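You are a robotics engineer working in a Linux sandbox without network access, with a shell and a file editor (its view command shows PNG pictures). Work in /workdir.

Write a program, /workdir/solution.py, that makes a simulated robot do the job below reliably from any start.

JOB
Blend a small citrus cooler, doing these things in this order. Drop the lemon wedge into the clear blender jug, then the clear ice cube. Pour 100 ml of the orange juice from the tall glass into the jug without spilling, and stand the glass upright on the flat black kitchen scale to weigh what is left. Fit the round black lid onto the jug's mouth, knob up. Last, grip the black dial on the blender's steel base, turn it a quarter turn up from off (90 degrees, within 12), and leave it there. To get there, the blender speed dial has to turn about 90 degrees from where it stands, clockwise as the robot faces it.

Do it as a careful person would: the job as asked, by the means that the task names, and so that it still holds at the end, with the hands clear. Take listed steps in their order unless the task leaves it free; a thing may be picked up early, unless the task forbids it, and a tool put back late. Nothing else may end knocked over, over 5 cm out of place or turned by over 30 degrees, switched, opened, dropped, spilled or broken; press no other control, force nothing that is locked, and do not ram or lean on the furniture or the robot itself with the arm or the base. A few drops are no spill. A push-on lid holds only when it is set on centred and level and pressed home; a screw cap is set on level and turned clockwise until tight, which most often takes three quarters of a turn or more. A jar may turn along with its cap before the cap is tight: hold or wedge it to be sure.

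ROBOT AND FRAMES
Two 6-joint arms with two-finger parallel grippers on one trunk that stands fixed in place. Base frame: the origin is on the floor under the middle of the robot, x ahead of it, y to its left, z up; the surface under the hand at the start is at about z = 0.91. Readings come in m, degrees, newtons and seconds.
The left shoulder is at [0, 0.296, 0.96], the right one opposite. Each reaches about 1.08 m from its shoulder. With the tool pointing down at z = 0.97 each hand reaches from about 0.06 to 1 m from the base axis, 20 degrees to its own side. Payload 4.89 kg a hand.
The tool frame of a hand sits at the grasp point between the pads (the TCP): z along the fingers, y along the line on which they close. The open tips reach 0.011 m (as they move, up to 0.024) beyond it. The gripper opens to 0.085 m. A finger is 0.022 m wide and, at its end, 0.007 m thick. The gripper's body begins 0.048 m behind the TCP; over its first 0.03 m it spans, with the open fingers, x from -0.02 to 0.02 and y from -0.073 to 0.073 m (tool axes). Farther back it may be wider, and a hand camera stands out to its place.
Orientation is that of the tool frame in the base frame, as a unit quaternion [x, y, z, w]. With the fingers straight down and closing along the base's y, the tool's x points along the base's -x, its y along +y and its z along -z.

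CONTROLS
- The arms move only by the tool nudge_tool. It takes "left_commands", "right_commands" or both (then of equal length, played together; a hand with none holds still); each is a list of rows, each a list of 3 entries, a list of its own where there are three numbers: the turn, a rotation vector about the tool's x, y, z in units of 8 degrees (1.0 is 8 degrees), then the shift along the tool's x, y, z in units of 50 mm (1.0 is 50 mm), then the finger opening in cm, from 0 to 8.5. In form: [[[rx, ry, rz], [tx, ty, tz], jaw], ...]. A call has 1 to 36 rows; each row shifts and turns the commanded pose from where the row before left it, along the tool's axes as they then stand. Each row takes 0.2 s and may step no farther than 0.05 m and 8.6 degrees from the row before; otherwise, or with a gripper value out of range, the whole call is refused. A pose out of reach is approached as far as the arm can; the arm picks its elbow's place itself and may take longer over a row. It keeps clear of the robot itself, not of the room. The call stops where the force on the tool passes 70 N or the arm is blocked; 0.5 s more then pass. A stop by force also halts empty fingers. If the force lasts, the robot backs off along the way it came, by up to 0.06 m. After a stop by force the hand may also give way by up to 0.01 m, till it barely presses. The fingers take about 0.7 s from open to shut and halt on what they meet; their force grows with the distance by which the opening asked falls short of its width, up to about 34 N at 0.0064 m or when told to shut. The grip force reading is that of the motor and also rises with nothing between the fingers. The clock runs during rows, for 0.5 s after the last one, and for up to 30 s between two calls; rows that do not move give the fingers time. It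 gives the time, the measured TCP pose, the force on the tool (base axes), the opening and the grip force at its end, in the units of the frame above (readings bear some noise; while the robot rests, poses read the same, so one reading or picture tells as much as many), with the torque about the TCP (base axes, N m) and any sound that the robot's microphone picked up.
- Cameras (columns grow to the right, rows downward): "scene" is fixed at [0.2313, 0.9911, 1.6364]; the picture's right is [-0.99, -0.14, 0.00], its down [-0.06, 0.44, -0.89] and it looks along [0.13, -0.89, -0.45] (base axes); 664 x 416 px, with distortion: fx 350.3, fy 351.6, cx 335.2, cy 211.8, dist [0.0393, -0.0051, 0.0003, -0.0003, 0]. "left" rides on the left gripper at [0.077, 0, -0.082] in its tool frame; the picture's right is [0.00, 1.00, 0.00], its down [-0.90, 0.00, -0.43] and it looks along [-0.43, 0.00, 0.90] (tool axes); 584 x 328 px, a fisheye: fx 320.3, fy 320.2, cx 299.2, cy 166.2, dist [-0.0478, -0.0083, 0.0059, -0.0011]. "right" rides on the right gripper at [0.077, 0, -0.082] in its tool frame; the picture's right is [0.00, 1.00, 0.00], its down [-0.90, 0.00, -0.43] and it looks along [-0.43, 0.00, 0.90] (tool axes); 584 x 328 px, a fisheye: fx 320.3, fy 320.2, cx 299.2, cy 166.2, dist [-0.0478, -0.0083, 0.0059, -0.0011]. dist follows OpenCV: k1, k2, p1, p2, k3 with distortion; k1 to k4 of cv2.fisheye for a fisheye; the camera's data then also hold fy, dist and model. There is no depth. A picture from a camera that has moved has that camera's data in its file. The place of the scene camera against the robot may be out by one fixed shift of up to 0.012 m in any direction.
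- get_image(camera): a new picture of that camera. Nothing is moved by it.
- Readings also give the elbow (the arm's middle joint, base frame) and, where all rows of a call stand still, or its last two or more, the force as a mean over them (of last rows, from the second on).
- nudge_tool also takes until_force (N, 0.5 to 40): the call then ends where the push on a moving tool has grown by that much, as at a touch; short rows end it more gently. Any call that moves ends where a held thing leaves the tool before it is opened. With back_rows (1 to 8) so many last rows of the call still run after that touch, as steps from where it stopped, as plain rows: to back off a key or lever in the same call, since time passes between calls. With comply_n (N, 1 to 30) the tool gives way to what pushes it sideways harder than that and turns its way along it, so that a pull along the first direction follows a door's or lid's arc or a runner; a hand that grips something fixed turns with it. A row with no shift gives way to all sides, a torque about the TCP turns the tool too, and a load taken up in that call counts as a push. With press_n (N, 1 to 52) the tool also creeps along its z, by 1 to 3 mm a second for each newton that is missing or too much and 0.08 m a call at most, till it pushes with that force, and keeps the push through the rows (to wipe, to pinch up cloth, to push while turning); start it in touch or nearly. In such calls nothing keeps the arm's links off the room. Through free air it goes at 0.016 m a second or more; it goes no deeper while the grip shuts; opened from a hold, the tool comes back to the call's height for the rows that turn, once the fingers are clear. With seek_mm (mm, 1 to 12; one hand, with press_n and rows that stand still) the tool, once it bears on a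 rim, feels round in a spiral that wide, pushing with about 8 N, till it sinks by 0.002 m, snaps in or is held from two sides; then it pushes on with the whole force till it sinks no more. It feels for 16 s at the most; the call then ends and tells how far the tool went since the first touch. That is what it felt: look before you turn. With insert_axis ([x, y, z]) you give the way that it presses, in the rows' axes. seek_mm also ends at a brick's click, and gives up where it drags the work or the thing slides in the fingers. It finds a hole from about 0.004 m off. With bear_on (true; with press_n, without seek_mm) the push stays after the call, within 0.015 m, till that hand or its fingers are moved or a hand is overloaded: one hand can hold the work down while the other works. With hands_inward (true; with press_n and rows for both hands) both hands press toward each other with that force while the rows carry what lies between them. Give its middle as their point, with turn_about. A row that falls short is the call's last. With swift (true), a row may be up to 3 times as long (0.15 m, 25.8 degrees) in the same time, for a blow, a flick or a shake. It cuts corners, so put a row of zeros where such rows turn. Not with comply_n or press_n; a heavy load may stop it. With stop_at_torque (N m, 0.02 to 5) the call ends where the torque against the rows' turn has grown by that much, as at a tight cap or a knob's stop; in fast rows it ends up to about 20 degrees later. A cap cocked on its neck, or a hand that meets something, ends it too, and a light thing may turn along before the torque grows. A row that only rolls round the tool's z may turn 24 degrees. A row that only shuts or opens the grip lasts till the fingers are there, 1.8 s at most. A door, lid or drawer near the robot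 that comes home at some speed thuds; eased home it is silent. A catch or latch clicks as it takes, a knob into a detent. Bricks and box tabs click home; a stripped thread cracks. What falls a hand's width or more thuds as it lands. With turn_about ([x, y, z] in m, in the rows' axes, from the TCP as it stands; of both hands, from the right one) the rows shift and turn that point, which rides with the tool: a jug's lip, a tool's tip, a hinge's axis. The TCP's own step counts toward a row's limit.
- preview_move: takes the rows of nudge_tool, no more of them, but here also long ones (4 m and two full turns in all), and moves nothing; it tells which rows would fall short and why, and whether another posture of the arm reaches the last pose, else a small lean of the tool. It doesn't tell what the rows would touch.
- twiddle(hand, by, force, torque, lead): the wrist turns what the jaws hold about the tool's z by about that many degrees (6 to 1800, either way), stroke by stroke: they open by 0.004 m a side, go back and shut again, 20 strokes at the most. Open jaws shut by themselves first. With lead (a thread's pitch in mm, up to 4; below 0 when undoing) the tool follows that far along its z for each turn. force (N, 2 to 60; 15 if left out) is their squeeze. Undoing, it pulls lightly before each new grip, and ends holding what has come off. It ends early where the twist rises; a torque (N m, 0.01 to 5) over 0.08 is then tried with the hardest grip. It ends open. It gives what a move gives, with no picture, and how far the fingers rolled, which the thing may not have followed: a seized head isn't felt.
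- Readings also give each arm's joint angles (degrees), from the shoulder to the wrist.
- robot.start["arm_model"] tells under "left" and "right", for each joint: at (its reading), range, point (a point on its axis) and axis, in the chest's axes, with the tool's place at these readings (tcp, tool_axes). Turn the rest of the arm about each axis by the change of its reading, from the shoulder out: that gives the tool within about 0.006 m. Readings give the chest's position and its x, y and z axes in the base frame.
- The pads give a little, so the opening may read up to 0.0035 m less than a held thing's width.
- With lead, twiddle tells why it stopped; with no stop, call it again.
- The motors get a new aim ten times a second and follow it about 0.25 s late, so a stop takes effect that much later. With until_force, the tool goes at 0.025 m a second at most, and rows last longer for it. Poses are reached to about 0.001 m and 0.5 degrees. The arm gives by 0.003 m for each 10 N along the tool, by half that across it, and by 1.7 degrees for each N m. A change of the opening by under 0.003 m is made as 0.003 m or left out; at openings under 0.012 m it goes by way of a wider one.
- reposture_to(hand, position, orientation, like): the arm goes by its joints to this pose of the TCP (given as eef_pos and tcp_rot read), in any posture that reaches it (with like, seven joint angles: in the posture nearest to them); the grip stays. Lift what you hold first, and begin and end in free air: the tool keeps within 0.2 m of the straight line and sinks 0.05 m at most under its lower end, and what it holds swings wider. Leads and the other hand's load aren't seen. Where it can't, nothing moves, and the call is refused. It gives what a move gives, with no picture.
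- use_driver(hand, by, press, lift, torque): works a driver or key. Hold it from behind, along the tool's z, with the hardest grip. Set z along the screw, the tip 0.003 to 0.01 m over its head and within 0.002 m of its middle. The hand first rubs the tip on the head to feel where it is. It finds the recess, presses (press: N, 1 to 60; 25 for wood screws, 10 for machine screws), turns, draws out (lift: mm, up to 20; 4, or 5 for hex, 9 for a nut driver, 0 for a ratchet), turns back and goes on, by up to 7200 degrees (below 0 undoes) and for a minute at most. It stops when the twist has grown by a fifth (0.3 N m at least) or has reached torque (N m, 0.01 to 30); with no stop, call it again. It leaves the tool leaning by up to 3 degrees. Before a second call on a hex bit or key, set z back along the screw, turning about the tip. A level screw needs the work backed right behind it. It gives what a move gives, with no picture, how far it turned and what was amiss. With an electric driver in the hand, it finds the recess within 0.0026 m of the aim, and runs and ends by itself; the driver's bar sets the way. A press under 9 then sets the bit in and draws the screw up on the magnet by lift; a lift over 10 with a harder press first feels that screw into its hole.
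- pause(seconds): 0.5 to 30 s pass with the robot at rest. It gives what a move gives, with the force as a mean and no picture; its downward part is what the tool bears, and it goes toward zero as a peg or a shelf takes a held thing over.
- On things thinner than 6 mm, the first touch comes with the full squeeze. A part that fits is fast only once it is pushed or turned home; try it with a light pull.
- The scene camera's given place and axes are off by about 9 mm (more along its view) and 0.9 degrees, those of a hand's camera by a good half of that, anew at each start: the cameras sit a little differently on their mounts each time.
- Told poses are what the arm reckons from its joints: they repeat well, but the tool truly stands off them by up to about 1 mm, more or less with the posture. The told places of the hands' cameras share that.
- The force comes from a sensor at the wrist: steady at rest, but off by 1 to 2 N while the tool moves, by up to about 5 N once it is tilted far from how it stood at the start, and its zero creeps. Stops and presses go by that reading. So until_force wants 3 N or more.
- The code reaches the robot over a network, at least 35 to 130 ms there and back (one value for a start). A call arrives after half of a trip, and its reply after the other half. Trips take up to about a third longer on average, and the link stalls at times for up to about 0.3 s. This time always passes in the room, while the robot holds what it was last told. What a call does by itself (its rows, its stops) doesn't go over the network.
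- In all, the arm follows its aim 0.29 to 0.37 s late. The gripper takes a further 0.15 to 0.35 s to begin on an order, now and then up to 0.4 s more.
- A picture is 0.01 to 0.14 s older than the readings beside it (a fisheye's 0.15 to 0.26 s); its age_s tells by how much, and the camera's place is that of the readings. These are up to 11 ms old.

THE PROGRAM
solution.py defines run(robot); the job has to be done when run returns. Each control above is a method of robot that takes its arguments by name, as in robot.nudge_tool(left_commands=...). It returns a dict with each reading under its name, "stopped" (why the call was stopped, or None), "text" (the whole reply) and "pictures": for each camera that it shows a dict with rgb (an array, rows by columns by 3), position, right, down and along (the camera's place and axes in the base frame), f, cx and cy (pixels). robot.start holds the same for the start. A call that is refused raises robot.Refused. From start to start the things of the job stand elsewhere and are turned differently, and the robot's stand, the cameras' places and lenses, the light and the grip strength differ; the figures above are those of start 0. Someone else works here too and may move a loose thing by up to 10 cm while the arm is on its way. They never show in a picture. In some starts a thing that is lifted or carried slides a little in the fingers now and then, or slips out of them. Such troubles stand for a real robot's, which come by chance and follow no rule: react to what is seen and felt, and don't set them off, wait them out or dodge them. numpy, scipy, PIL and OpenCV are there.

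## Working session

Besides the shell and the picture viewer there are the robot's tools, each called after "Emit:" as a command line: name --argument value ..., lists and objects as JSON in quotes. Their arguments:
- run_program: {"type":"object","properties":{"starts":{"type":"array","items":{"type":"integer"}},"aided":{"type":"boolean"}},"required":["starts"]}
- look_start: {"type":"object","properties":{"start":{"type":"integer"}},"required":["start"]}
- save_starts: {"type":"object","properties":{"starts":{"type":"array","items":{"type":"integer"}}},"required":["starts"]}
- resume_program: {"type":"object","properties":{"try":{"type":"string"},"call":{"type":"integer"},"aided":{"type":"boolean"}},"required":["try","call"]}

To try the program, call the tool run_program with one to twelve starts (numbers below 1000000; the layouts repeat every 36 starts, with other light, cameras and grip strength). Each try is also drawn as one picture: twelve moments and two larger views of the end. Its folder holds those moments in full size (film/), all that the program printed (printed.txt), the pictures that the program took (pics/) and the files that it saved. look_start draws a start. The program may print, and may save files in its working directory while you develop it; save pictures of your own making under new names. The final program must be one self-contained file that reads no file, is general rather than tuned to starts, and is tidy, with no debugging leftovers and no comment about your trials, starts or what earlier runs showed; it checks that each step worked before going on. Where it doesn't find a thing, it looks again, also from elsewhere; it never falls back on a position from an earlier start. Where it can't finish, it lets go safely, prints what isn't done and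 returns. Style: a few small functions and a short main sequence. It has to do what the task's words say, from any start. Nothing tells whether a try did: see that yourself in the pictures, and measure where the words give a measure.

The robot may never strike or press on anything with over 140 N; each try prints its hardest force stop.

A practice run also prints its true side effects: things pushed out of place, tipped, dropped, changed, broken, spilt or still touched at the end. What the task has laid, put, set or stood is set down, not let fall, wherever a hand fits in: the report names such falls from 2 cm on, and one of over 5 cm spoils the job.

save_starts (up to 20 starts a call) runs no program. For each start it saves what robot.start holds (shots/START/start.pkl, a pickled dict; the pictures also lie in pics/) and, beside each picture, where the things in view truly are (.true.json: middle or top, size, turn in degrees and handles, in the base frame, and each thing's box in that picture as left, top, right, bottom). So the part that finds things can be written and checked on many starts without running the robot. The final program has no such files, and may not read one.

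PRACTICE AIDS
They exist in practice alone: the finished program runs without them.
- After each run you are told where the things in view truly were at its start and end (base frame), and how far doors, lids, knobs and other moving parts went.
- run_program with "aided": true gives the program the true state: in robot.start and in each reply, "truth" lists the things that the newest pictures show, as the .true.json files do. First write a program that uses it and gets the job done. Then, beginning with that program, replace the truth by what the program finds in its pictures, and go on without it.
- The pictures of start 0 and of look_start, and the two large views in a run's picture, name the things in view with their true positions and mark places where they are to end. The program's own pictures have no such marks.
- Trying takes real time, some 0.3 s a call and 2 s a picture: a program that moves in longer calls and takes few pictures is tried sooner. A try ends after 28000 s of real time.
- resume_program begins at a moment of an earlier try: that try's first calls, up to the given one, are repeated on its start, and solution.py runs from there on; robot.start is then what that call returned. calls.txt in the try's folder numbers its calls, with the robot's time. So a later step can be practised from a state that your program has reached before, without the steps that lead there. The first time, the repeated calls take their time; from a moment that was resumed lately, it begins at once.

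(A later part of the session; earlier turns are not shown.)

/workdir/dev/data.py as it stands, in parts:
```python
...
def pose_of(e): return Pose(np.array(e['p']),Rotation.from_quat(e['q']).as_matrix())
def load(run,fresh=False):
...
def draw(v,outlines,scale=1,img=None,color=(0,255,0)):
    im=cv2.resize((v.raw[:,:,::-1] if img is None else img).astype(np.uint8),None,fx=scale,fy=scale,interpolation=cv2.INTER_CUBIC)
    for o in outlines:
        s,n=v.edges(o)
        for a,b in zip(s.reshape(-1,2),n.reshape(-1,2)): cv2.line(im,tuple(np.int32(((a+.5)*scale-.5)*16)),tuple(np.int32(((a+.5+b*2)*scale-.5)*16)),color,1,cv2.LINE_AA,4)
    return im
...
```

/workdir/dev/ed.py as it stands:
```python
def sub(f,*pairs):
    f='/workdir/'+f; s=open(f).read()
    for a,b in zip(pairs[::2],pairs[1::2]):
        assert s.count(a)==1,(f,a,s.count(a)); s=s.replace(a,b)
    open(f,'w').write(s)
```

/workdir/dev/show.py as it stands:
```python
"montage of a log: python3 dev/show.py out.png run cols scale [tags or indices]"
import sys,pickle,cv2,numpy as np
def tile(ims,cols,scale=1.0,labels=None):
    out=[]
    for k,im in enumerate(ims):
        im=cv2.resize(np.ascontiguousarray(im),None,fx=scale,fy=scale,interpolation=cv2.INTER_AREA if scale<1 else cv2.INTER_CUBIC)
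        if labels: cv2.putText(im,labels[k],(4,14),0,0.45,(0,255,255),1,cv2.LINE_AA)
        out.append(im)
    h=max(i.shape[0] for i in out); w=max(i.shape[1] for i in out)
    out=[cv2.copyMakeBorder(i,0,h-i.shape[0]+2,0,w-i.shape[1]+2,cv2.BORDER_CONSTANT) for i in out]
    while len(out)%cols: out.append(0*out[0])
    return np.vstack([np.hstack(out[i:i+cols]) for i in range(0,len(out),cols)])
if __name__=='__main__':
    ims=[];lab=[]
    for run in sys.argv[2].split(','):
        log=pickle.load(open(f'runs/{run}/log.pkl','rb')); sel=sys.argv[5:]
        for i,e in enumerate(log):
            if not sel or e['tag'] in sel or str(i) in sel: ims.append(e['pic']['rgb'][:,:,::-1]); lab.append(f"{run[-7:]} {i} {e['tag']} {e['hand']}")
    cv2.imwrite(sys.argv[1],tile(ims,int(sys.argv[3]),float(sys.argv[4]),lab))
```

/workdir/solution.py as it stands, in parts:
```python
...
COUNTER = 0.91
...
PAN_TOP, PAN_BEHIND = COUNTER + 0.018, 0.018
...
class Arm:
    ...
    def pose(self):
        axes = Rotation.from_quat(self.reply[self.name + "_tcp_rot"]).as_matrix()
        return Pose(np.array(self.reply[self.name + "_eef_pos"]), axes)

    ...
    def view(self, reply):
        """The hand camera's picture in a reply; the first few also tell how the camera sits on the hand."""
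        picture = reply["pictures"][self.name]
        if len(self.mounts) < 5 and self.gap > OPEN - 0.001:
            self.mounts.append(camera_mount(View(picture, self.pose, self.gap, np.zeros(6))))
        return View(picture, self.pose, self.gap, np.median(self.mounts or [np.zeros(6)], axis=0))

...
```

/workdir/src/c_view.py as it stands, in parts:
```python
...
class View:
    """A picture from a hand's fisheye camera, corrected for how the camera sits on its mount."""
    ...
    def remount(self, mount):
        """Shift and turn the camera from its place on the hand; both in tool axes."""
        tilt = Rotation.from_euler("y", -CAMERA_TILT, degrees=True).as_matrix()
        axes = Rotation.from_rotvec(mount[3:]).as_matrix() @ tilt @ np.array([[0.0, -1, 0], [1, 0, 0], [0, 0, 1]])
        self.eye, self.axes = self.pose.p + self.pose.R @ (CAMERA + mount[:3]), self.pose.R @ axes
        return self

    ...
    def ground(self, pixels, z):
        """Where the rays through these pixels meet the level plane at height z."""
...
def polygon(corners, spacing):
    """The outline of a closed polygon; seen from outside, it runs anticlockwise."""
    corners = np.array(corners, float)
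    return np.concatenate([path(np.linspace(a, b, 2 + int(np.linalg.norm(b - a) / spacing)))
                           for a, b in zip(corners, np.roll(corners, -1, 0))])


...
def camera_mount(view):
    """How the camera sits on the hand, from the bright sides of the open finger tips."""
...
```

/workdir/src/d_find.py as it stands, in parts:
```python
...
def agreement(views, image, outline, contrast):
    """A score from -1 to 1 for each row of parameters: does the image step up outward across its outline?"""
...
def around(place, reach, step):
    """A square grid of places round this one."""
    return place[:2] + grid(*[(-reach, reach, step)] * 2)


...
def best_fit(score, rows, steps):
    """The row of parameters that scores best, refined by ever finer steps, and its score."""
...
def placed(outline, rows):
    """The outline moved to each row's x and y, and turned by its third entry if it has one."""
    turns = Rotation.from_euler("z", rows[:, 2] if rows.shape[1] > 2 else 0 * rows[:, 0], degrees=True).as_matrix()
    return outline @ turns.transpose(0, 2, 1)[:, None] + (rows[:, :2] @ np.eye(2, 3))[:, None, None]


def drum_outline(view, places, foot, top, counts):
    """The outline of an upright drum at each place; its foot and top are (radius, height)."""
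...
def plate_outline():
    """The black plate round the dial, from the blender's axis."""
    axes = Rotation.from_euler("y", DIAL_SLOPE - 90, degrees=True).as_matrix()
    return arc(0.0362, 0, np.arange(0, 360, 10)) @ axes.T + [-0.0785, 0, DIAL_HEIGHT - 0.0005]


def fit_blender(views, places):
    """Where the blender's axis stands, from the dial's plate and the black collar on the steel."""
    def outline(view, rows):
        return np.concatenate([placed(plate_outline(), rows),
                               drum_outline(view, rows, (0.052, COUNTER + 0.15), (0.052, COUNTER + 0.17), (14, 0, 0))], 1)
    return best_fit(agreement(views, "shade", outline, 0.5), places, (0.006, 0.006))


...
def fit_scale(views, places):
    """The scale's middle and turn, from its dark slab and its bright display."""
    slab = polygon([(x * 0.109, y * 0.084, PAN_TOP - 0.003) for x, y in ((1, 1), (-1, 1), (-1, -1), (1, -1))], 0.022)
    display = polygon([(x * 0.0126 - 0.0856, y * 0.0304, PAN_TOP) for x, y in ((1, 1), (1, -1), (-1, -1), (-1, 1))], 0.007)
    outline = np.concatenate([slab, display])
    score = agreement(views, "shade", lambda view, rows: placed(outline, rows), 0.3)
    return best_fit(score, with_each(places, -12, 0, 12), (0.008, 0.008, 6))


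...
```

Emit:
resume_program --try "032_start460" --call 176 --aided true

```text
start 460: the program ran to its end; ended at 212 s after 13 calls; force stops 0; side effects: none; picture: runs/037_start460/film.png
truly, at the start (base frame, m): lemon wedge middle [0.392, -0.209, 0.918]; blender jug middle [0.6, 0.045, 1.163], turned -90.0 degrees; ice cube middle [0.394, -0.086, 0.922], turned 142.0 degrees; tall glass middle [0.54, -0.1, 0.985], turned -90.0 degrees; kitchen scale pan top [0.596, -0.25, 0.928], turned -90.0 degrees; blender lid middle [0.44, 0.422, 0.929], turned -168.0 degrees; blender speed dial middle [0.507, 0.07, 0.995], turned to 0.0 degrees (shut 0.0, open 120.0)
truly, at the end (base frame, m): lemon wedge middle [0.619, 0.047, 1.1]; blender jug middle [0.6, 0.045, 1.163], turned -90.0 degrees; ice cube middle [0.621, 0.097, 1.099], turned 143.0 degrees; tall glass middle [0.6, -0.251, 1.003], turned -116.0 degrees; kitchen scale pan top [0.596, -0.25, 0.928], turned -90.0 degrees; blender lid middle [0.602, 0.073, 1.272], turned -165.0 degrees; blender speed dial middle [0.507, 0.07, 0.995], turned to 0.0 degrees (shut 0.0, open 120.0); blender middle [0.6, 0.07, 0.985], turned -90.0 degrees; kitchen scale tare button middle [0.492, -0.305, 0.929], slid to -0.0 (shut 0.0, open 0.002); kitchen scale middle [0.578, -0.25, 0.919], turned -90.0 degrees
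truly, parts that move: blender speed dial turns from 0 (shut) to 120 (open) degrees: 0 at the start, 0 to 0 on the way, 0 at the end; kitchen scale tare button slides from 0 (shut) to 2 (open) mm: -0 at the start, -0 to -0 on the way, -0 at the end
home
```

```bash
cd /workdir; cat runs/037_start460/dev.txt | cut -c1-200
```

```text
2 199  > left {} [0.6013, 0.0746, 1.3467] 0.0517 [0.1, -1.0, -0.1] []
4 204  > left {'until_force': 8} [0.6013, 0.0735, 1.3011] 0.0517 [0.1, -1.6, 1.1] ["stopped in row 19 (left hand): the force on the tool changed by as much as was asked; the commanded pose now lies on
6 206  > left {'press_n': 25} [0.601, 0.0735, 1.3003] 0.0517 [1.9, -5.2, 24.8] []
6 206 PRINT home
7 208  > left {} [0.6015, 0.0735, 1.3003] 0.0755 [0.4, -0.1, 0.2] []
11 211  > left {} [0.5865, 0.0791, 1.3582] 0.0755 [0.2, 0.0, 0.2] []
13 212 pic 0 left 
13 212 end
```

```bash
cd /workdir; cat src/*.py > /tmp/s.py; awk 'length>120 {print FILENAME":"FNR": "length": "$0}' src/*.py; python3 - <<'EOF'
import ast,re
s=open('/tmp/s.py').read(); t=ast.parse(s)
names=set()
for n in ast.walk(t):
    if isinstance(n,(ast.FunctionDef,ast.ClassDef)): names.add(n.name)
    if isinstance(n,ast.alias): names.add(n.asname or n.name)
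    if isinstance(n,ast.Name) and isinstance(n.ctx,ast.Store): names.add(n.id)
    if isinstance(n,ast.Attribute) and isinstance(n.ctx,ast.Store): names.add(n.attr)
for n in sorted(names):
    if len(re.findall(r'\b'+n+r'\b',s))<2: print('unused',n)
EOF
```

```text
src/c_view.py:97: 122:     strips = np.concatenate([polygon([(0.0115, a, -0.026), (0.0115, b, -0.026), (0.0115, b, 0.0081), (0.0115, a, 0.0081)],
src/d_find.py:80: 122:                                drum_outline(view, rows, (0.052, COUNTER + 0.15), (0.052, COUNTER + 0.17), (14, 0, 0))], 1)
src/d_find.py:89: 123:     return best_fit(agreement(views, "shade", outline, 0.2), places, (0.002,) * 3 if places.shape[1] > 2 else (0.006,) * 2)
src/d_find.py:95: 123:     display = polygon([(x * 0.0126 - 0.0856, y * 0.0304, PAN_TOP) for x, y in ((1, 1), (1, -1), (-1, -1), (-1, 1))], 0.007)
src/d_find.py:137: 127:     mask = view.free * (ground[..., :2] > corner + [0.009, 0.025]).all(-1) * (np.linalg.norm(ground - view.eye, axis=-1) < 0.9)
unused run
```

```bash
cd /workdir/dev; cat > e4.py <<'EOF'
from ed import sub
sub('src/c_view.py','''    strips = np.concatenate([polygon([(0.0115, a, -0.026), (0.0115, b, -0.026), (0.0115, b, 0.0081), (0.0115, a, 0.0081)],
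                                     0.0012) for a, b in ((0.0439, 0.0491), (-0.0491, -0.0439))])
    strips = view.pose.p + strips @ view.pose.R.T
''','''    sides = [[(0.0115, a, -0.026), (0.0115, b, -0.026), (0.0115, b, 0.0081), (0.0115, a, 0.0081)]
             for a, b in ((0.0439, 0.0491), (-0.0491, -0.0439))]
    strips = view.pose.p + np.concatenate([polygon(side, 0.0012) for side in sides]) @ view.pose.R.T
''')
sub('src/d_find.py','''        return np.concatenate([placed(plate_outline(), rows),
                               drum_outline(view, rows, (0.052, COUNTER + 0.15), (0.052, COUNTER + 0.17), (14, 0, 0))], 1)
''','''        collar = drum_outline(view, rows, (0.052, COUNTER + 0.15), (0.052, COUNTER + 0.17), (14, 0, 0))
        return np.concatenate([placed(plate_outline(), rows), collar], 1)
''','''    return best_fit(agreement(views, "shade", outline, 0.2), places, (0.002,) * 3 if places.shape[1] > 2 else (0.006,) * 2)
''','''    steps = (0.002, 0.002, 0.002) if places.shape[1] > 2 else (0.006, 0.006)
    return best_fit(agreement(views, "shade", outline, 0.2), places, steps)
''','''    slab = polygon([(x * 0.109, y * 0.084, PAN_TOP - 0.003) for x, y in ((1, 1), (-1, 1), (-1, -1), (1, -1))], 0.022)
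    display = polygon([(x * 0.0126 - 0.0856, y * 0.0304, PAN_TOP) for x, y in ((1, 1), (1, -1), (-1, -1), (-1, 1))], 0.007)
''','''    corners = [(1, 1), (-1, 1), (-1, -1), (1, -1)]
    slab = polygon([(x * 0.109, y * 0.084, PAN_TOP - 0.003) for x, y in corners], 0.022)
    display = polygon([(x * 0.0126 - 0.0856, y * 0.0304, PAN_TOP) for x, y in corners[::-1]], 0.007)
''','''    mask = view.free * (ground[..., :2] > corner + [0.009, 0.025]).all(-1) * (np.linalg.norm(ground - view.eye, axis=-1) < 0.9)
''','''    near = np.linalg.norm(ground - view.eye, axis=-1) < 0.9
    mask = view.free * near * (ground[..., :2] > corner + [0.009, 0.025]).all(-1)
''')
EOF
python3 e4.py; python3 smoke.py dev 5; cd ..; cat src/*.py dev/h1.py > solution.py
```

```text
start 5 About 107 ml have left the glass.
The job is done.
   sim 176 cpu 7
```

Emit:
run_program --starts '[500,501,502,503,504,505,506,507,508,509]' --aided false

```text
start 500: the program ran to its end; ended at 252 s after 227 calls; force stops 0; side effects: none; picture: runs/038_start500/film.png
truly, at the start (base frame, m): lemon wedge middle [0.419, 0.017, 0.918]; blender jug middle [0.6, 0.045, 1.163], turned -90.0 degrees; ice cube middle [0.459, 0.341, 0.922], turned -9.0 degrees; tall glass middle [0.584, -0.113, 0.985], turned -14.0 degrees; kitchen scale pan top [0.596, -0.25, 0.928], turned -90.0 degrees; blender lid middle [0.577, 0.255, 0.929], turned -90.0 degrees; blender speed dial middle [0.507, 0.07, 0.995], turned to 0.0 degrees (shut 0.0, open 120.0); kitchen scale tare button middle [0.492, -0.305, 0.929], slid to -0.0 (shut 0.0, open 0.002); kitchen scale middle [0.578, -0.25, 0.919], turned -90.0 degrees
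truly, at the end (base frame, m): lemon wedge middle [0.629, 0.061, 1.102]; blender jug middle [0.6, 0.045, 1.163], turned -90.0 degrees; ice cube middle [0.57, 0.056, 1.098], turned 108.0 degrees; tall glass middle [0.601, -0.25, 1.003], turned -39.0 degrees; kitchen scale pan top [0.596, -0.25, 0.928], turned -90.0 degrees; blender lid middle [0.6, 0.07, 1.272], turned -91.0 degrees; blender speed dial middle [0.507, 0.071, 0.995], turned to 92.5 degrees (shut 0.0, open 120.0); kitchen scale tare button middle [0.492, -0.305, 0.929], slid to -0.0 (shut 0.0, open 0.002); kitchen scale middle [0.578, -0.25, 0.919], turned -90.0 degrees
truly, parts that move: blender speed dial turns from 0 (shut) to 120 (open) degrees: 0 at the start, 0 to 92.5 on the way, 92.5 at the end; kitchen scale tare button slides from 0 (shut) to 2 (open) mm: -0 at the start, -0 to -0 on the way, -0 at the end; kettle switch turns from 0 (shut) to 14 (open) degrees: 0 at the start, 0 to 0 on the way, 0 at the end; top sink unit drawer slides from 0 (shut) to 475 (open) mm: 0 at the start, 0 to 0 on the way, 0 at the end; kettle lid turns from 0 (shut) to 82 (open) degrees: -0 at the start, -0 to -0 on the way, -0 at the end; second sink unit drawer slides from 0 (shut) to 475 (open) mm: 0 at the start, 0 to 0 on the way, 0 at the end
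About 105 ml have left the glass.
The job is done.

start 501: the program ran to its end; ended at 261 s after 239 calls; force stops 0; side effects: none; picture: runs/038_start501/film.png
truly, at the start (base frame, m): lemon wedge middle [0.375, 0.044, 0.918]; blender jug middle [0.55, 0.045, 1.163], turned -90.0 degrees; ice cube middle [0.384, -0.069, 0.922], turned -133.0 degrees; tall glass middle [0.358, -0.149, 0.985], turned 103.0 degrees; kitchen scale pan top [0.546, -0.25, 0.928], turned -90.0 degrees; blender lid middle [0.393, 0.3, 0.929], turned -21.0 degrees; blender speed dial middle [0.457, 0.07, 0.995], turned to 0.0 degrees (shut 0.0, open 120.0); kitchen scale tare button middle [0.442, -0.305, 0.929], slid to -0.0 (shut 0.0, open 0.002); kitchen scale middle [0.528, -0.25, 0.919], turned -90.0 degrees; blender drive middle [0.55, 0.07, 1.056], turned to 0.0 degrees (shut 0.0, open 180.0); blender middle [0.55, 0.07, 0.985], turned -90.0 degrees
truly, at the end (base frame, m): lemon wedge middle [0.58, 0.074, 1.102]; blender jug middle [0.55, 0.045, 1.163], turned -90.0 degrees; ice cube middle [0.519, 0.066, 1.099], turned -29.0 degrees; tall glass middle [0.546, -0.252, 1.003], turned 77.0 degrees; kitchen scale pan top [0.546, -0.25, 0.928], turned -90.0 degrees; blender lid middle [0.549, 0.071, 1.272], turned -17.0 degrees; blender speed dial middle [0.457, 0.07, 0.995], turned to 87.8 degrees (shut 0.0, open 120.0); kitchen scale tare button middle [0.442, -0.305, 0.929], slid to -0.0 (shut 0.0, open 0.002); kitchen scale middle [0.528, -0.25, 0.919], turned -90.0 degrees; blender middle [0.55, 0.07, 0.985], turned -90.0 degrees; kettle lid middle [0.669, 0.485, 1.125], turned to -0.0 degrees (shut 0.0, open 82.0)
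truly, parts that move: blender speed dial turns from 0 (shut) to 120 (open) degrees: 0 at the start, 0 to 94.2 on the way, 87.8 at the end; kitchen scale tare button slides from 0 (shut) to 2 (open) mm: -0 at the start, -0 to -0 on the way, -0 at the end; blender drive turns from 0 (shut) to 180 (open) degrees: 0 at the start, 0 to 0 on the way, 0 at the end; kettle lid turns from 0 (shut) to 82 (open) degrees: -0 at the start, -0 to -0 on the way, -0 at the end; kettle switch turns from 0 (shut) to 14 (open) degrees: 0 at the start, 0 to 0 on the way, 0 at the end; bottle cooler door turns from 0 (shut) to 112 (open) degrees: 0 at the start, 0 to 0 on the way, 0 at the end; top sink unit drawer slides from 0 (shut) to 475 (open) mm: 0 at the start, 0 to 0 on the way, 0 at the end; second sink unit drawer slides from 0 (shut) to 475 (open) mm: 0 at the start, 0 to 0 on the way, 0 at the end
About 101 ml have left the glass.
The job is done.

start 502: the program ran to its end; ended at 250 s after 215 calls; force stops 0; side effects: none; picture: runs/038_start502/film.png
truly, at the start (base frame, m): lemon wedge middle [0.347, 0.019, 0.918]; blender jug middle [0.55, 0.045, 1.163], turned -90.0 degrees; ice cube middle [0.42, 0.04, 0.922], turned 40.0 degrees; tall glass middle [0.523, -0.114, 0.985], turned 2.0 degrees; kitchen scale pan top [0.546, -0.25, 0.928], turned -90.0 degrees; blender lid middle [0.454, 0.325, 0.929], turned -29.0 degrees; blender speed dial middle [0.457, 0.07, 0.995], turned to 0.0 degrees (shut 0.0, open 120.0); kitchen scale tare button middle [0.442, -0.305, 0.929], slid to -0.0 (shut 0.0, open 0.002); kitchen scale middle [0.528, -0.25, 0.919], turned -90.0 degrees; blender drive middle [0.55, 0.07, 1.056], turned to 0.0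 degrees (shut 0.0, open 180.0); blender middle [0.55, 0.07, 0.985], turned -90.0 degrees
truly, at the end (base frame, m): lemon wedge middle [0.524, 0.059, 1.099]; blender jug middle [0.55, 0.045, 1.163], turned -90.0 degrees; ice cube middle [0.564, 0.101, 1.099], turned 155.0 degrees; tall glass middle [0.548, -0.25, 1.003], turned -25.0 degrees; kitchen scale pan top [0.546, -0.25, 0.928], turned -90.0 degrees; blender lid middle [0.549, 0.071, 1.272], turned -29.0 degrees; blender speed dial middle [0.457, 0.07, 0.995], turned to 92.0 degrees (shut 0.0, open 120.0); kitchen scale tare button middle [0.442, -0.305, 0.929], slid to -0.0 (shut 0.0, open 0.002); kitchen scale middle [0.528, -0.25, 0.919], turned -90.0 degrees; blender middle [0.55, 0.07, 0.985], turned -90.0 degrees; kettle lid middle [0.669, 0.485, 1.125], turned to -0.0 degrees (shut 0.0, open 82.0)
truly, parts that move: blender speed dial turns from 0 (shut) to 120 (open) degrees: 0 at the start, 0 to 92 on the way, 92 at the end; kitchen scale tare button slides from 0 (shut) to 2 (open) mm: -0 at the start, -0 to -0 on the way, -0 at the end; blender drive turns from 0 (shut) to 180 (open) degrees: 0 at the start, 0 to 0 on the way, 0 at the end; kettle lid turns from 0 (shut) to 82 (open) degrees: -0 at the start, -0 to -0 on the way, -0 at the end; kettle switch turns from 0 (shut) to 14 (open) degrees: 0 at the start, 0 to 0 on the way, 0 at the end; top sink unit drawer slides from 0 (shut) to 475 (open) mm: 0 at the start, 0 to 0 on the way, 0 at the end; second sink unit drawer slides from 0 (shut) to 475 (open) mm: 0 at the start, 0 to 0 on the way, 0 at the end
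About 101 ml have left the glass.
The job is done.

start 503: the program ran to its end; ended at 7 s after 3 calls; force stops 0; side effects: none; picture: runs/038_start503/film.png
truly, at the start (base frame, m): lemon wedge middle [0.364, -0.021, 0.918]; blender jug middle [0.55, -0.005, 1.163], turned -90.0 degrees; ice cube middle [0.343, -0.08, 0.922], turned 110.0 degrees; tall glass middle [0.519, -0.16, 0.985], turned 80.0 degrees; kitchen scale pan top [0.546, -0.3, 0.928], turned -90.0 degrees; blender lid middle [0.397, 0.307, 0.929], turned -116.0 degrees; blender speed dial middle [0.457, 0.02, 0.995], turned to 0.0 degrees (shut 0.0, open 120.0); kettle lid middle [0.669, 0.435, 1.125], turned to -0.0 degrees (shut 0.0, open 82.0); kettle switch middle [0.571, 0.383, 0.948], turned to 0.0 degrees (shut 0.0, open 14.0); kitchen scale middle [0.528, -0.3, 0.919], turned -90.0 degrees; kettle middle [0.668, 0.407, 1.024], turned -90.0 degrees; blender drive middle [0.55, 0.02, 1.056], turned to 0.0 degrees (shut 0.0, open 180.0); kitchen scale tare button middle [0.442, -0.355, 0.929], slid to -0.0 (shut 0.0, open 0.002); blender middle [0.55, 0.02, 0.985], turned -90.0 degrees; kettle base middle [0.668, 0.438, 0.921], turned -90.0 degrees; enamel mug middle [0.4, 0.535, 0.95], turned -90.0 degrees
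truly, at the end (base frame, m): lemon wedge middle [0.364, -0.021, 0.918]; blender jug middle [0.55, -0.005, 1.163], turned -90.0 degrees; ice cube middle [0.343, -0.08, 0.922], turned 110.0 degrees; tall glass middle [0.519, -0.16, 0.985], turned 80.0 degrees; kitchen scale pan top [0.546, -0.3, 0.928], turned -90.0 degrees; blender lid middle [0.397, 0.307, 0.929], turned -116.0 degrees; blender speed dial middle [0.457, 0.02, 0.995], turned to 0.0 degrees (shut 0.0, open 120.0); kitchen scale middle [0.528, -0.3, 0.919], turned -90.0 degrees; kitchen scale tare button middle [0.442, -0.355, 0.929], slid to -0.0 (shut 0.0, open 0.002); blender drive middle [0.55, 0.02, 1.056], turned to 0.0 degrees (shut 0.0, open 180.0); blender middle [0.55, 0.02, 0.985], turned -90.0 degrees; kettle lid middle [0.669, 0.435, 1.125], turned to -0.0 degrees (shut 0.0, open 82.0); blender cord middle [0.78, -0.08, 0.949]; blender plug middle [0.917, -0.15, 1.08], turned -90.0 degrees; enamel mug middle [0.4, 0.535, 0.95], turned -90.0 degrees
truly, parts that move: blender speed dial turns from 0 (shut) to 120 (open) degrees: 0 at the start, 0 to 0 on the way, 0 at the end; kettle lid turns from 0 (shut) to 82 (open) degrees: -0 at the start, -0 to -0 on the way, -0 at the end; kettle switch turns from 0 (shut) to 14 (open) degrees: 0 at the start, 0 to 0 on the way, 0 at the end; blender drive turns from 0 (shut) to 180 (open) degrees: 0 at the start, 0 to 0 on the way, 0 at the end; kitchen scale tare button slides from 0 (shut) to 2 (open) mm: -0 at the start, -0 to -0 on the way, -0 at the end
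Trouble: there is no clear way for the right hand.
Trouble: there is no clear way for the right hand.
Trouble: there is no clear way for the right hand.
Trouble: there is no clear way for the right hand.
Trouble: there is no clear way for the right hand.
Not done: find the things; drop the lemon wedge into the jug; drop the ice cube into the jug; pour the juice and stand the glass on the scale; see that the glass stands on the scale; fit the lid; turn the dial.

start 504: the program ran to its end; ended at 271 s after 258 calls; force stops 0; side effects: none; picture: runs/038_start504/film.png
truly, at the start (base frame, m): lemon wedge middle [0.372, -0.153, 0.918]; blender jug middle [0.55, -0.005, 1.163], turned -90.0 degrees; ice cube middle [0.388, -0.003, 0.922], turned 29.0 degrees; tall glass middle [0.49, -0.15, 0.985], turned -90.0 degrees; kitchen scale pan top [0.546, -0.3, 0.928], turned -90.0 degrees; blender lid middle [0.426, 0.362, 0.929], turned -26.0 degrees; blender speed dial middle [0.457, 0.02, 0.995], turned to 0.0 degrees (shut 0.0, open 120.0)
truly, at the end (base frame, m): lemon wedge middle [0.572, 0.04, 1.101]; blender jug middle [0.55, -0.005, 1.163], turned -90.0 degrees; ice cube middle [0.522, 0.013, 1.098], turned 14.0 degrees; tall glass middle [0.548, -0.3, 1.003], turned -126.0 degrees; kitchen scale pan top [0.546, -0.3, 0.928], turned -90.0 degrees; blender lid middle [0.549, 0.021, 1.272], turned -23.0 degrees; blender speed dial middle [0.457, 0.02, 0.995], turned to 91.8 degrees (shut 0.0, open 120.0); kitchen scale tare button middle [0.442, -0.355, 0.929], slid to -0.0 (shut 0.0, open 0.002); blender middle [0.55, 0.02, 0.985], turned -90.0 degrees; kitchen scale middle [0.528, -0.3, 0.919], turned -90.0 degrees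; kettle lid middle [0.669, 0.434, 1.125], turned to -0.0 degrees (shut 0.0, open 82.0); enamel mug middle [0.4, 0.535, 0.95], turned -90.0 degrees
truly, parts that move: blender speed dial turns from 0 (shut) to 120 (open) degrees: 0 at the start, 0 to 91.8 on the way, 91.8 at the end; kettle lid turns from 0 (shut) to 82 (open) degrees: -0 at the start, -0 to -0 on the way, -0 at the end; blender drive turns from 0 (shut) to 180 (open) degrees: 0 at the start, 0 to 0 on the way, 0 at the end; kitchen scale tare button slides from 0 (shut) to 2 (open) mm: -0 at the start, -0 to -0 on the way, -0 at the end; bottle cooler door turns from 0 (shut) to 112 (open) degrees: 0 at the start, 0 to 0 on the way, 0 at the end; kettle switch turns from 0 (shut) to 14 (open) degrees: 0 at the start, 0 to 0 on the way, 0 at the end; top sink unit drawer slides from 0 (shut) to 475 (open) mm: 0 at the start, 0 to 0 on the way, 0 at the end; second sink unit drawer slides from 0 (shut) to 475 (open) mm: 0 at the start, 0 to 0 on the way, 0 at the end
About 101 ml have left the glass.
Trouble: the fingers shut to 0.000 m, not on the lid's knob.
The job is done.

start 505: the program ran to its end; ended at 261 s after 226 calls; force stops 0; side effects: none; picture: runs/038_start505/film.png
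truly, at the start (base frame, m): lemon wedge middle [0.402, -0.11, 0.918]; blender jug middle [0.6, -0.005, 1.163], turned -90.0 degrees; ice cube middle [0.435, 0.264, 0.922], turned -87.0 degrees; tall glass middle [0.409, -0.191, 0.985], turned 105.0 degrees; kitchen scale pan top [0.596, -0.3, 0.928], turned -90.0 degrees; blender lid middle [0.426, 0.376, 0.929], turned 79.0 degrees; blender speed dial middle [0.507, 0.02, 0.995], turned to 0.0 degrees (shut 0.0, open 120.0)
truly, at the end (base frame, m): lemon wedge middle [0.617, -0.003, 1.099]; blender jug middle [0.6, -0.005, 1.163], turned -90.0 degrees; ice cube middle [0.578, 0.047, 1.099], turned 126.0 degrees; tall glass middle [0.598, -0.3, 1.003], turned 78.0 degrees; kitchen scale pan top [0.596, -0.3, 0.928], turned -90.0 degrees; blender lid middle [0.599, 0.021, 1.272], turned 80.0 degrees; blender speed dial middle [0.507, 0.02, 0.995], turned to 92.5 degrees (shut 0.0, open 120.0); kitchen scale tare button middle [0.492, -0.355, 0.929], slid to -0.0 (shut 0.0, open 0.002); blender middle [0.6, 0.02, 0.985], turned -90.0 degrees; kitchen scale middle [0.578, -0.3, 0.919], turned -90.0 degrees
truly, parts that move: blender speed dial turns from 0 (shut) to 120 (open) degrees: 0 at the start, 0 to 92.5 on the way, 92.5 at the end; blender drive turns from 0 (shut) to 180 (open) degrees: 0 at the start, 0 to 0 on the way, 0 at the end; kitchen scale tare button slides from 0 (shut) to 2 (open) mm: -0 at the start, -0 to -0 on the way, -0 at the end; bottle cooler door turns from 0 (shut) to 112 (open) degrees: 0 at the start, 0 to 0 on the way, 0 at the end; kettle switch turns from 0 (shut) to 14 (open) degrees: 0 at the start, 0 to 0 on the way, 0 at the end; top sink unit drawer slides from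 0 (shut) to 475 (open) mm: 0 at the start, 0 to 0 on the way, 0 at the end; kettle lid turns from 0 (shut) to 82 (open) degrees: -0 at the start, -0 to -0 on the way, -0 at the end; second sink unit drawer slides from 0 (shut) to 475 (open) mm: 0 at the start, 0 to 0 on the way, 0 at the end
About 102 ml have left the glass.
The job is done.

start 506: the program ran to its end; ended at 247 s after 228 calls; force stops 0; side effects: none; picture: runs/038_start506/film.png
truly, at the start (base frame, m): lemon wedge middle [0.388, -0.198, 0.918]; blender jug middle [0.6, 0.045, 1.163], turned -90.0 degrees; ice cube middle [0.401, 0.355, 0.922], turned 43.0 degrees; tall glass middle [0.46, -0.081, 0.985], turned 84.0 degrees; kitchen scale pan top [0.596, -0.25, 0.928], turned -90.0 degrees; blender lid middle [0.418, 0.139, 0.929], turned 1.0 degrees; blender speed dial middle [0.507, 0.07, 0.995], turned to 0.0 degrees (shut 0.0, open 120.0)
truly, at the end (base frame, m): lemon wedge middle [0.579, 0.061, 1.096]; blender jug middle [0.6, 0.045, 1.163], turned -90.0 degrees; ice cube middle [0.621, 0.098, 1.099], turned 143.0 degrees; tall glass middle [0.6, -0.253, 1.003], turned 59.0 degrees; kitchen scale pan top [0.596, -0.25, 0.928], turned -90.0 degrees; blender lid middle [0.6, 0.07, 1.272], turned 1.0 degrees; blender speed dial middle [0.507, 0.07, 0.995], turned to 94.7 degrees (shut 0.0, open 120.0); kitchen scale tare button middle [0.492, -0.305, 0.929], slid to -0.0 (shut 0.0, open 0.002); kitchen scale middle [0.578, -0.25, 0.919], turned -90.0 degrees; blender middle [0.6, 0.07, 0.985], turned -90.0 degrees
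truly, parts that move: blender speed dial turns from 0 (shut) to 120 (open) degrees: 0 at the start, 0 to 94.7 on the way, 94.7 at the end; kitchen scale tare button slides from 0 (shut) to 2 (open) mm: -0 at the start, -0 to -0 on the way, -0 at the end; kettle switch turns from 0 (shut) to 14 (open) degrees: 0 at the start, 0 to 0 on the way, 0 at the end; top sink unit drawer slides from 0 (shut) to 475 (open) mm: 0 at the start, 0 to 0 on the way, 0 at the end; kettle lid turns from 0 (shut) to 82 (open) degrees: -0 at the start, -0 to -0 on the way, -0 at the end; second sink unit drawer slides from 0 (shut) to 475 (open) mm: 0 at the start, 0 to 0 on the way, 0 at the end
About 102 ml have left the glass.
The job is done.

start 507: the program ran to its end; ended at 261 s after 225 calls; force stops 0; side effects: none; picture: runs/038_start507/film.png
truly, at the start (base frame, m): lemon wedge middle [0.503, -0.026, 0.918]; blender jug middle [0.65, -0.005, 1.163], turned -90.0 degrees; ice cube middle [0.504, 0.072, 0.922], turned -116.0 degrees; tall glass middle [0.59, -0.15, 0.985], turned -90.0 degrees; kitchen scale pan top [0.646, -0.3, 0.928], turned -90.0 degrees; blender lid middle [0.509, 0.247, 0.929], turned -138.0 degrees; blender speed dial middle [0.557, 0.02, 0.995], turned to 0.0 degrees (shut 0.0, open 120.0)
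truly, at the end (base frame, m): lemon wedge middle [0.648, 0.045, 1.103]; blender jug middle [0.65, -0.005, 1.163], turned -90.0 degrees; ice cube middle [0.619, 0.005, 1.098], turned 28.0 degrees; tall glass middle [0.647, -0.303, 1.003], turned -115.0 degrees; kitchen scale pan top [0.646, -0.3, 0.928], turned -90.0 degrees; blender lid middle [0.648, 0.02, 1.272], turned -138.0 degrees; blender speed dial middle [0.557, 0.02, 0.995], turned to 92.6 degrees (shut 0.0, open 120.0); kitchen scale tare button middle [0.542, -0.355, 0.929], slid to -0.0 (shut 0.0, open 0.002)
truly, parts that move: blender speed dial turns from 0 (shut) to 120 (open) degrees: 0 at the start, 0 to 92.6 on the way, 92.6 at the end; kitchen scale tare button slides from 0 (shut) to 2 (open) mm: -0 at the start, -0 to -0 on the way, -0 at the end; kettle switch turns from 0 (shut) to 14 (open) degrees: 0 at the start, 0 to 0 on the way, 0 at the end; top sink unit drawer slides from 0 (shut) to 475 (open) mm: 0 at the start, 0 to 0 on the way, 0 at the end; kettle lid turns from 0 (shut) to 82 (open) degrees: -0 at the start, -0 to -0 on the way, -0 at the end; second sink unit drawer slides from 0 (shut) to 475 (open) mm: 0 at the start, 0 to 0 on the way, 0 at the end
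About 101 ml have left the glass.
The job is done.

start 508: the program ran to its end; ended at 299 s after 285 calls; force stops 0; side effects: none; picture: runs/038_start508/film.png
truly, at the start (base frame, m): lemon wedge middle [0.442, -0.17, 0.918]; blender jug middle [0.65, 0.095, 1.163], turned -90.0 degrees; ice cube middle [0.513, 0.099, 0.922], turned -83.0 degrees; tall glass middle [0.524, -0.028, 0.985], turned -142.0 degrees; kitchen scale pan top [0.646, -0.2, 0.928], turned -90.0 degrees; blender lid middle [0.52, 0.364, 0.929], turned -118.0 degrees; blender speed dial middle [0.557, 0.12, 0.995], turned to 0.0 degrees (shut 0.0, open 120.0); kitchen scale tare button middle [0.542, -0.255, 0.929], slid to -0.0 (shut 0.0, open 0.002); kitchen scale middle [0.628, -0.2, 0.919], turned -90.0 degrees
truly, at the end (base frame, m): lemon wedge middle [0.638, 0.109, 1.098]; blender jug middle [0.65, 0.095, 1.163], turned -90.0 degrees; ice cube middle [0.642, 0.154, 1.099], turned 111.0 degrees; tall glass middle [0.646, -0.205, 1.003], turned -168.0 degrees; kitchen scale pan top [0.646, -0.2, 0.928], turned -90.0 degrees; blender lid middle [0.65, 0.119, 1.272], turned -121.0 degrees; blender speed dial middle [0.557, 0.121, 0.995], turned to 90.2 degrees (shut 0.0, open 120.0); kitchen scale tare button middle [0.542, -0.255, 0.929], slid to -0.0 (shut 0.0, open 0.002); kitchen scale middle [0.628, -0.2, 0.919], turned -90.0 degrees
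truly, parts that move: blender speed dial turns from 0 (shut) to 120 (open) degrees: 0 at the start, 0 to 97.4 on the way, 90.2 at the end; kitchen scale tare button slides from 0 (shut) to 2 (open) mm: -0 at the start, -0 to -0 on the way, -0 at the end; kettle switch turns from 0 (shut) to 14 (open) degrees: 0 at the start, 0 to 0 on the way, 0 at the end; top sink unit drawer slides from 0 (shut) to 475 (open) mm: 0 at the start, 0 to 0 on the way, 0 at the end; kettle lid turns from 0 (shut) to 82 (open) degrees: -0 at the start, -0 to -0 on the way, -0 at the end; second sink unit drawer slides from 0 (shut) to 475 (open) mm: 0 at the start, 0 to 0 on the way, 0 at the end
About 94 ml have left the glass.
Trouble: the lid has been moved.
The job is done.

start 509: the program ran to its end; ended at 270 s after 247 calls; force stops 0; side effects: none; picture: runs/038_start509/film.png
truly, at the start (base frame, m): lemon wedge middle [0.368, -0.086, 0.918]; blender jug middle [0.55, -0.005, 1.163], turned -90.0 degrees; ice cube middle [0.385, 0.11, 0.922], turned -62.0 degrees; tall glass middle [0.49, -0.15, 0.985], turned -90.0 degrees; kitchen scale pan top [0.546, -0.3, 0.928], turned -90.0 degrees; blender lid middle [0.454, 0.249, 0.929], turned 107.0 degrees; blender speed dial middle [0.457, 0.02, 0.995], turned to 0.0 degrees (shut 0.0, open 120.0)
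truly, at the end (base frame, m): lemon wedge middle [0.57, 0.044, 1.095]; blender jug middle [0.55, -0.005, 1.163], turned -90.0 degrees; ice cube middle [0.528, 0.047, 1.099], turned -57.0 degrees; tall glass middle [0.547, -0.301, 1.003], turned -120.0 degrees; kitchen scale pan top [0.546, -0.3, 0.928], turned -90.0 degrees; blender lid middle [0.549, 0.02, 1.272], turned 108.0 degrees; blender speed dial middle [0.457, 0.02, 0.995], turned to 88.4 degrees (shut 0.0, open 120.0); kitchen scale tare button middle [0.442, -0.355, 0.929], slid to -0.0 (shut 0.0, open 0.002); blender middle [0.55, 0.02, 0.985], turned -90.0 degrees; kitchen scale middle [0.528, -0.3, 0.919], turned -90.0 degrees; kettle lid middle [0.669, 0.434, 1.125], turned to -0.0 degrees (shut 0.0, open 82.0); enamel mug middle [0.4, 0.535, 0.95], turned -90.0 degrees
truly, parts that move: blender speed dial turns from 0 (shut) to 120 (open) degrees: 0 at the start, 0 to 95.9 on the way, 88.4 at the end; kettle lid turns from 0 (shut) to 82 (open) degrees: -0 at the start, -0 to -0 on the way, -0 at the end; blender drive turns from 0 (shut) to 180 (open) degrees: 0 at the start, 0 to 0 on the way, 0 at the end; kitchen scale tare button slides from 0 (shut) to 2 (open) mm: -0 at the start, -0 to -0 on the way, -0 at the end; bottle cooler door turns from 0 (shut) to 112 (open) degrees: 0 at the start, 0 to 0 on the way, 0 at the end; kettle switch turns from 0 (shut) to 14 (open) degrees: 0 at the start, 0 to 0 on the way, 0 at the end; top sink unit drawer slides from 0 (shut) to 475 (open) mm: 0 at the start, 0 to 0 on the way, 0 at the end; second sink unit drawer slides from 0 (shut) to 475 (open) mm: 0 at the start, 0 to 0 on the way, 0 at the end
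About 99 ml have left the glass.
The job is done.
```

```bash
cd /workdir; cat runs/038_start503/dev.txt | cut -c1-400; cat runs/038_start503/calls.txt; grep -n -B12 -A12 "Trouble" runs/038_start504/dev.txt | cut -c1-200; cd dev; cat v2.py; python3 v2.py 038
```

```text
0 0 pic 0 right 
0 0 pic 1 left 
0 0    fit_blender 2 [0.407  0.2806] 0.42 
0 0    fit_scale 2 [0.378  0.0456 0.9375] 0.23 
0 0    fit_lid 2 [0.3794 0.5587] 0.25 
0 0    fit_juice 2 [ 0.5175 -0.1594  0.0798] 0.43 
3 7 PRINT Trouble: there is no clear way for the right hand.
3 7 PRINT Trouble: there is no clear way for the right hand.
3 7 PRINT Trouble: there is no clear way for the right hand.
3 7 PRINT Trouble: there is no clear way for the right hand.
3 7 PRINT Trouble: there is no clear way for the right hand.
3 7 PRINT Not done: find the things; drop the lemon wedge into the jug; drop the ice cube into the jug; pour the juice and stand the glass on the scale; see that the glass stands on the scale; fit the lid; turn the dial.
3 7 end
1 4.5 s preview_move
2 4.5 s preview_move
3 7.0 s nudge_tool
89-148 168 pic 22 left fit_lid_on_jug/overlook
90-150 169 pic 23 right fit_lid_on_jug/overlook
91-150 169    fit_lid 2 [0.4261 0.3624] 0.95 
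92-155 173 pic 24 left fit_lid_on_jug
93-155 173    fit_blender 1 [0.5499 0.0196] 0.52 
94-160 177 pic 25 left fit_lid_on_jug/inspect
95-160 177    fit_lid 1 [0.4255 0.362 ] 0.89 
96-161 178  > left {} [0.402, 0.3707, 1.0294] 0.0752 [-0.2, -0.3, 0.8] []
97-166 181 pic 26 left fit_lid_on_jug
98-166 181    fit_lid 1 [0.4264 0.3624] 0.82 
99-168 184  > left {'until_force': 5} [0.4252, 0.3614, 0.9562] 0.0752 [0.0, -0.3, 1.3] []
100-169 186  > left {} [0.4254, 0.3612, 0.9569] 0.0 [-0.2, -0.8, 3.3] []
101:169 186 PRINT Trouble: the fingers shut to 0.000 m, not on the lid's knob.
102-170 188  > left {} [0.4256, 0.3612, 0.957] 0.044 [-0.2, -0.9, 3.5] []
103-172 191  > left {'until_force': 10} [0.4091, 0.3696, 1.024] 0.044 [0.3, -0.6, 0.1] []
104-173 192  > left {} [0.4091, 0.3696, 1.024] 0.0848 [0.4, -0.6, 0.1] []
105-178 196 pic 27 left overlook
106-180 197 pic 28 right overlook
107-180 197    fit_lid 2 [0.4375 0.2803] 0.92 
108-180 197    fit_lid 2 [0.4375 0.2803] 0.92 
109-182 199 pic 29 left fit_lid_on_jug/overlook
110-184 200 pic 30 right fit_lid_on_jug/overlook
111-184 200    fit_lid 2 [0.4375 0.2803] 0.92 
112-189 204 pic 31 left fit_lid_on_jug
113-189 204    fit_blender 1 [0.5499 0.0196] 0.52 
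"scale displays of runs"
exec(open('data.py').read())
ims=[];lab=[]
for run in sorted(sum([glob.glob('/workdir/runs/%s*'%a) for a in sys.argv[1:]],[])):
    if not os.path.exists(run+'/log.pkl'): continue
    log=pickle.load(open(run+'/log.pkl','rb'))
    k=[i for i,e in enumerate(log) if 'stand_on_scale' in e['tag']]
    if k: e=log[k[-1]+1]; ims.append(e['pic']['rgb'][30:,150:500,::-1]); lab.append(run.split('/')[-1])
cv2.imwrite('v.png',tile(ims,4,0.8,lab))
```

View /workdir/dev/v.png

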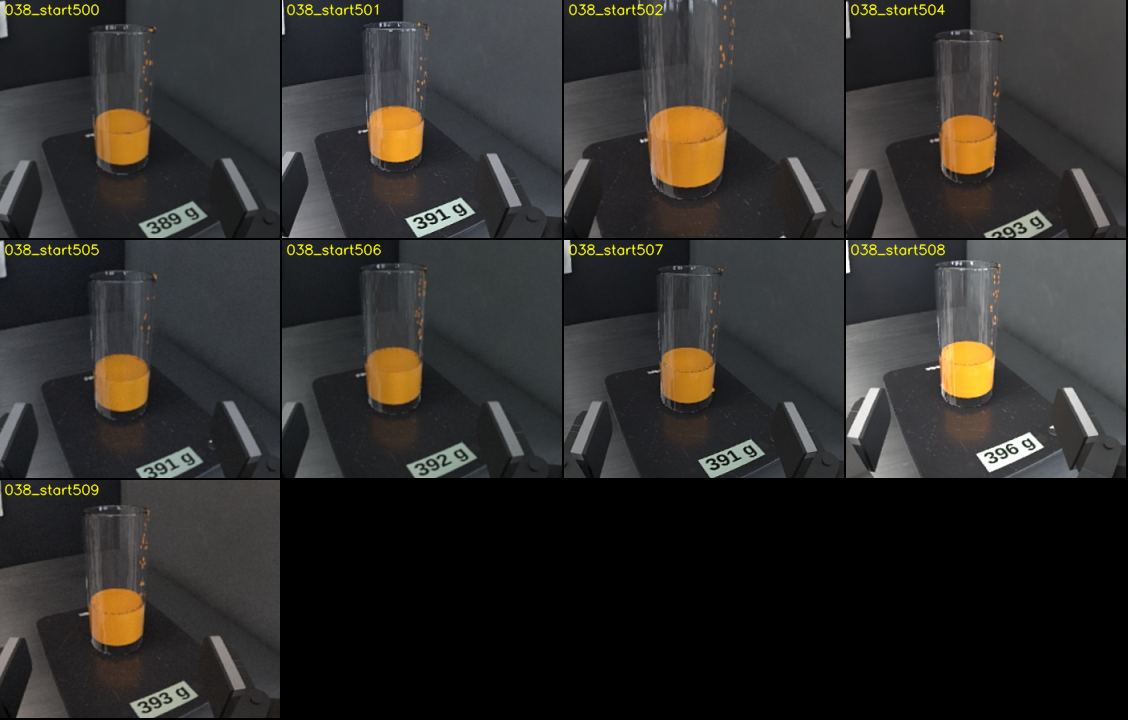

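```bash
cd /workdir/dev; cat > w8.py <<'EOF'
exec(open('data.py').read())
log=pickle.load(open('/workdir/runs/038_start503/log.pkl','rb'))
V=[]
for e in log[:2]:
    v=View(e['pic'],pose_of(e),e['gap'],np.zeros(6)); v.remount(camera_mount(v)); v.raw=e['pic']['rgb']; V.append(v); print(e['hand'],e['p'],e['q'])
def ol(v,b):
    r=np.array([b]); return [placed(plate_outline(),r)[0],drum_outline(v,r,(0.052,COUNTER+0.15),(0.052,COUNTER+0.17),(14,0,0))[0]]
print(fit_blender(V,around(np.array([0.55,0.02]),0.02,0.006)))
cv2.imwrite('v2.png',np.hstack([draw(v,ol(v,[0.407,0.2806])+ol(v,[0.55,0.02]),1.3) for v in V]))
EOF
python3 w8.py
```

```text
right [0.5126, -0.2816, 1.2296] [0.001, 1.0, 0.001, 0.0]
left [0.5132, 0.2824, 1.2297] [-0.001, 1.0, 0.0, 0.0]
(array([0.5538, 0.0216]), np.float32(0.40153447))
```

View /workdir/dev/v2.png

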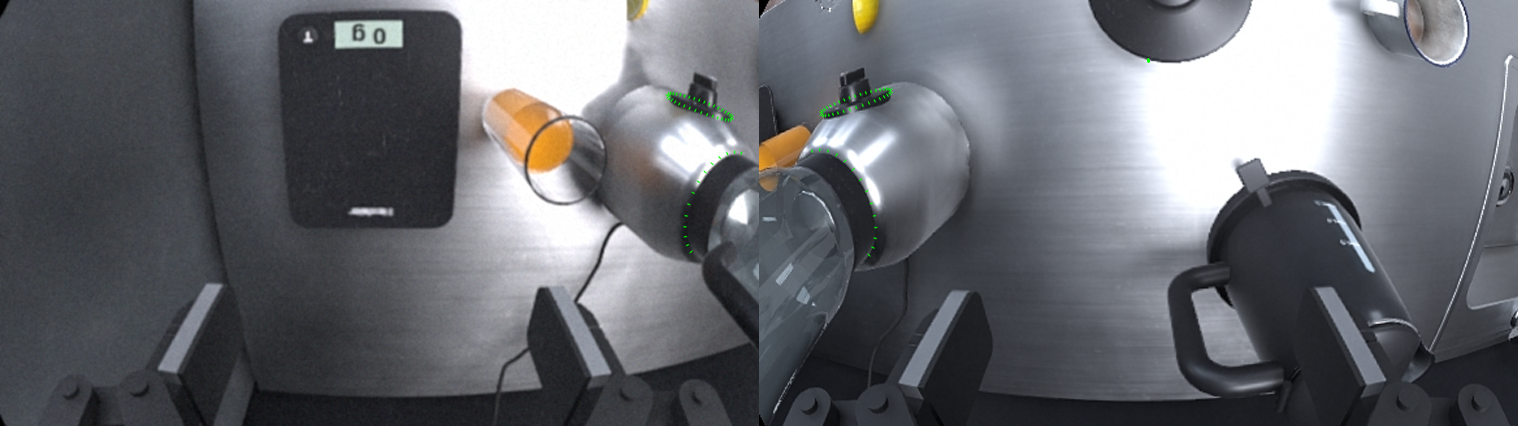

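Emit:
save_starts --starts '[600,601,602,603,604,605,606,607,608,609,610,611,612,613,614,615,616,617,618,619]'

```text
shots/600: start.pkl, pics/000_scene.true.json, pics/000_right.true.json, pics/000_left.true.json
shots/601: start.pkl, pics/000_scene.true.json, pics/000_right.true.json, pics/000_left.true.json
shots/602: start.pkl, pics/000_scene.true.json, pics/000_right.true.json, pics/000_left.true.json
shots/603: start.pkl, pics/000_scene.true.json, pics/000_right.true.json, pics/000_left.true.json
shots/604: start.pkl, pics/000_scene.true.json, pics/000_right.true.json, pics/000_left.true.json
shots/605: start.pkl, pics/000_scene.true.json, pics/000_right.true.json, pics/000_left.true.json
shots/606: start.pkl, pics/000_scene.true.json, pics/000_right.true.json, pics/000_left.true.json
shots/607: start.pkl, pics/000_scene.true.json, pics/000_right.true.json, pics/000_left.true.json
shots/608: start.pkl, pics/000_scene.true.json, pics/000_right.true.json, pics/000_left.true.json
shots/609: start.pkl, pics/000_scene.true.json, pics/000_right.true.json, pics/000_left.true.json
shots/610: start.pkl, pics/000_scene.true.json, pics/000_right.true.json, pics/000_left.true.json
shots/611: start.pkl, pics/000_scene.true.json, pics/000_right.true.json, pics/000_left.true.json
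shots/612: start.pkl, pics/000_scene.true.json, pics/000_right.true.json, pics/000_left.true.json
shots/613: start.pkl, pics/000_scene.true.json, pics/000_right.true.json, pics/000_left.true.json
shots/614: start.pkl, pics/000_scene.true.json, pics/000_right.true.json, pics/000_left.true.json
shots/615: start.pkl, pics/000_scene.true.json, pics/000_right.true.json, pics/000_left.true.json
shots/616: start.pkl, pics/000_scene.true.json, pics/000_right.true.json, pics/000_left.true.json
shots/617: start.pkl, pics/000_scene.true.json, pics/000_right.true.json, pics/000_left.true.json
shots/618: start.pkl, pics/000_scene.true.json, pics/000_right.true.json, pics/000_left.true.json
shots/619: start.pkl, pics/000_scene.true.json, pics/000_right.true.json, pics/000_left.true.json
```

Emit:
save_starts --starts '[620,621,622,623,624,625,626,627,628,629,630,631,632,633,634,635,503,539,575,647]'

```text
shots/620: start.pkl, pics/000_scene.true.json, pics/000_right.true.json, pics/000_left.true.json
shots/621: start.pkl, pics/000_scene.true.json, pics/000_right.true.json, pics/000_left.true.json
shots/622: start.pkl, pics/000_scene.true.json, pics/000_right.true.json, pics/000_left.true.json
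shots/623: start.pkl, pics/000_scene.true.json, pics/000_right.true.json, pics/000_left.true.json
shots/624: start.pkl, pics/000_scene.true.json, pics/000_right.true.json, pics/000_left.true.json
shots/625: start.pkl, pics/000_scene.true.json, pics/000_right.true.json, pics/000_left.true.json
shots/626: start.pkl, pics/000_scene.true.json, pics/000_right.true.json, pics/000_left.true.json
shots/627: start.pkl, pics/000_scene.true.json, pics/000_right.true.json, pics/000_left.true.json
shots/628: start.pkl, pics/000_scene.true.json, pics/000_right.true.json, pics/000_left.true.json
shots/629: start.pkl, pics/000_scene.true.json, pics/000_right.true.json, pics/000_left.true.json
shots/630: start.pkl, pics/000_scene.true.json, pics/000_right.true.json, pics/000_left.true.json
shots/631: start.pkl, pics/000_scene.true.json, pics/000_right.true.json, pics/000_left.true.json
shots/632: start.pkl, pics/000_scene.true.json, pics/000_right.true.json, pics/000_left.true.json
shots/633: start.pkl, pics/000_scene.true.json, pics/000_right.true.json, pics/000_left.true.json
shots/634: start.pkl, pics/000_scene.true.json, pics/000_right.true.json, pics/000_left.true.json
shots/635: start.pkl, pics/000_scene.true.json, pics/000_right.true.json, pics/000_left.true.json
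shots/503: start.pkl, pics/000_scene.true.json, pics/000_right.true.json, pics/000_left.true.json
shots/539: start.pkl, pics/000_scene.true.json, pics/000_right.true.json, pics/000_left.true.json
shots/575: start.pkl, pics/000_scene.true.json, pics/000_right.true.json, pics/000_left.true.json
shots/647: start.pkl, pics/000_scene.true.json, pics/000_right.true.json, pics/000_left.true.json
```

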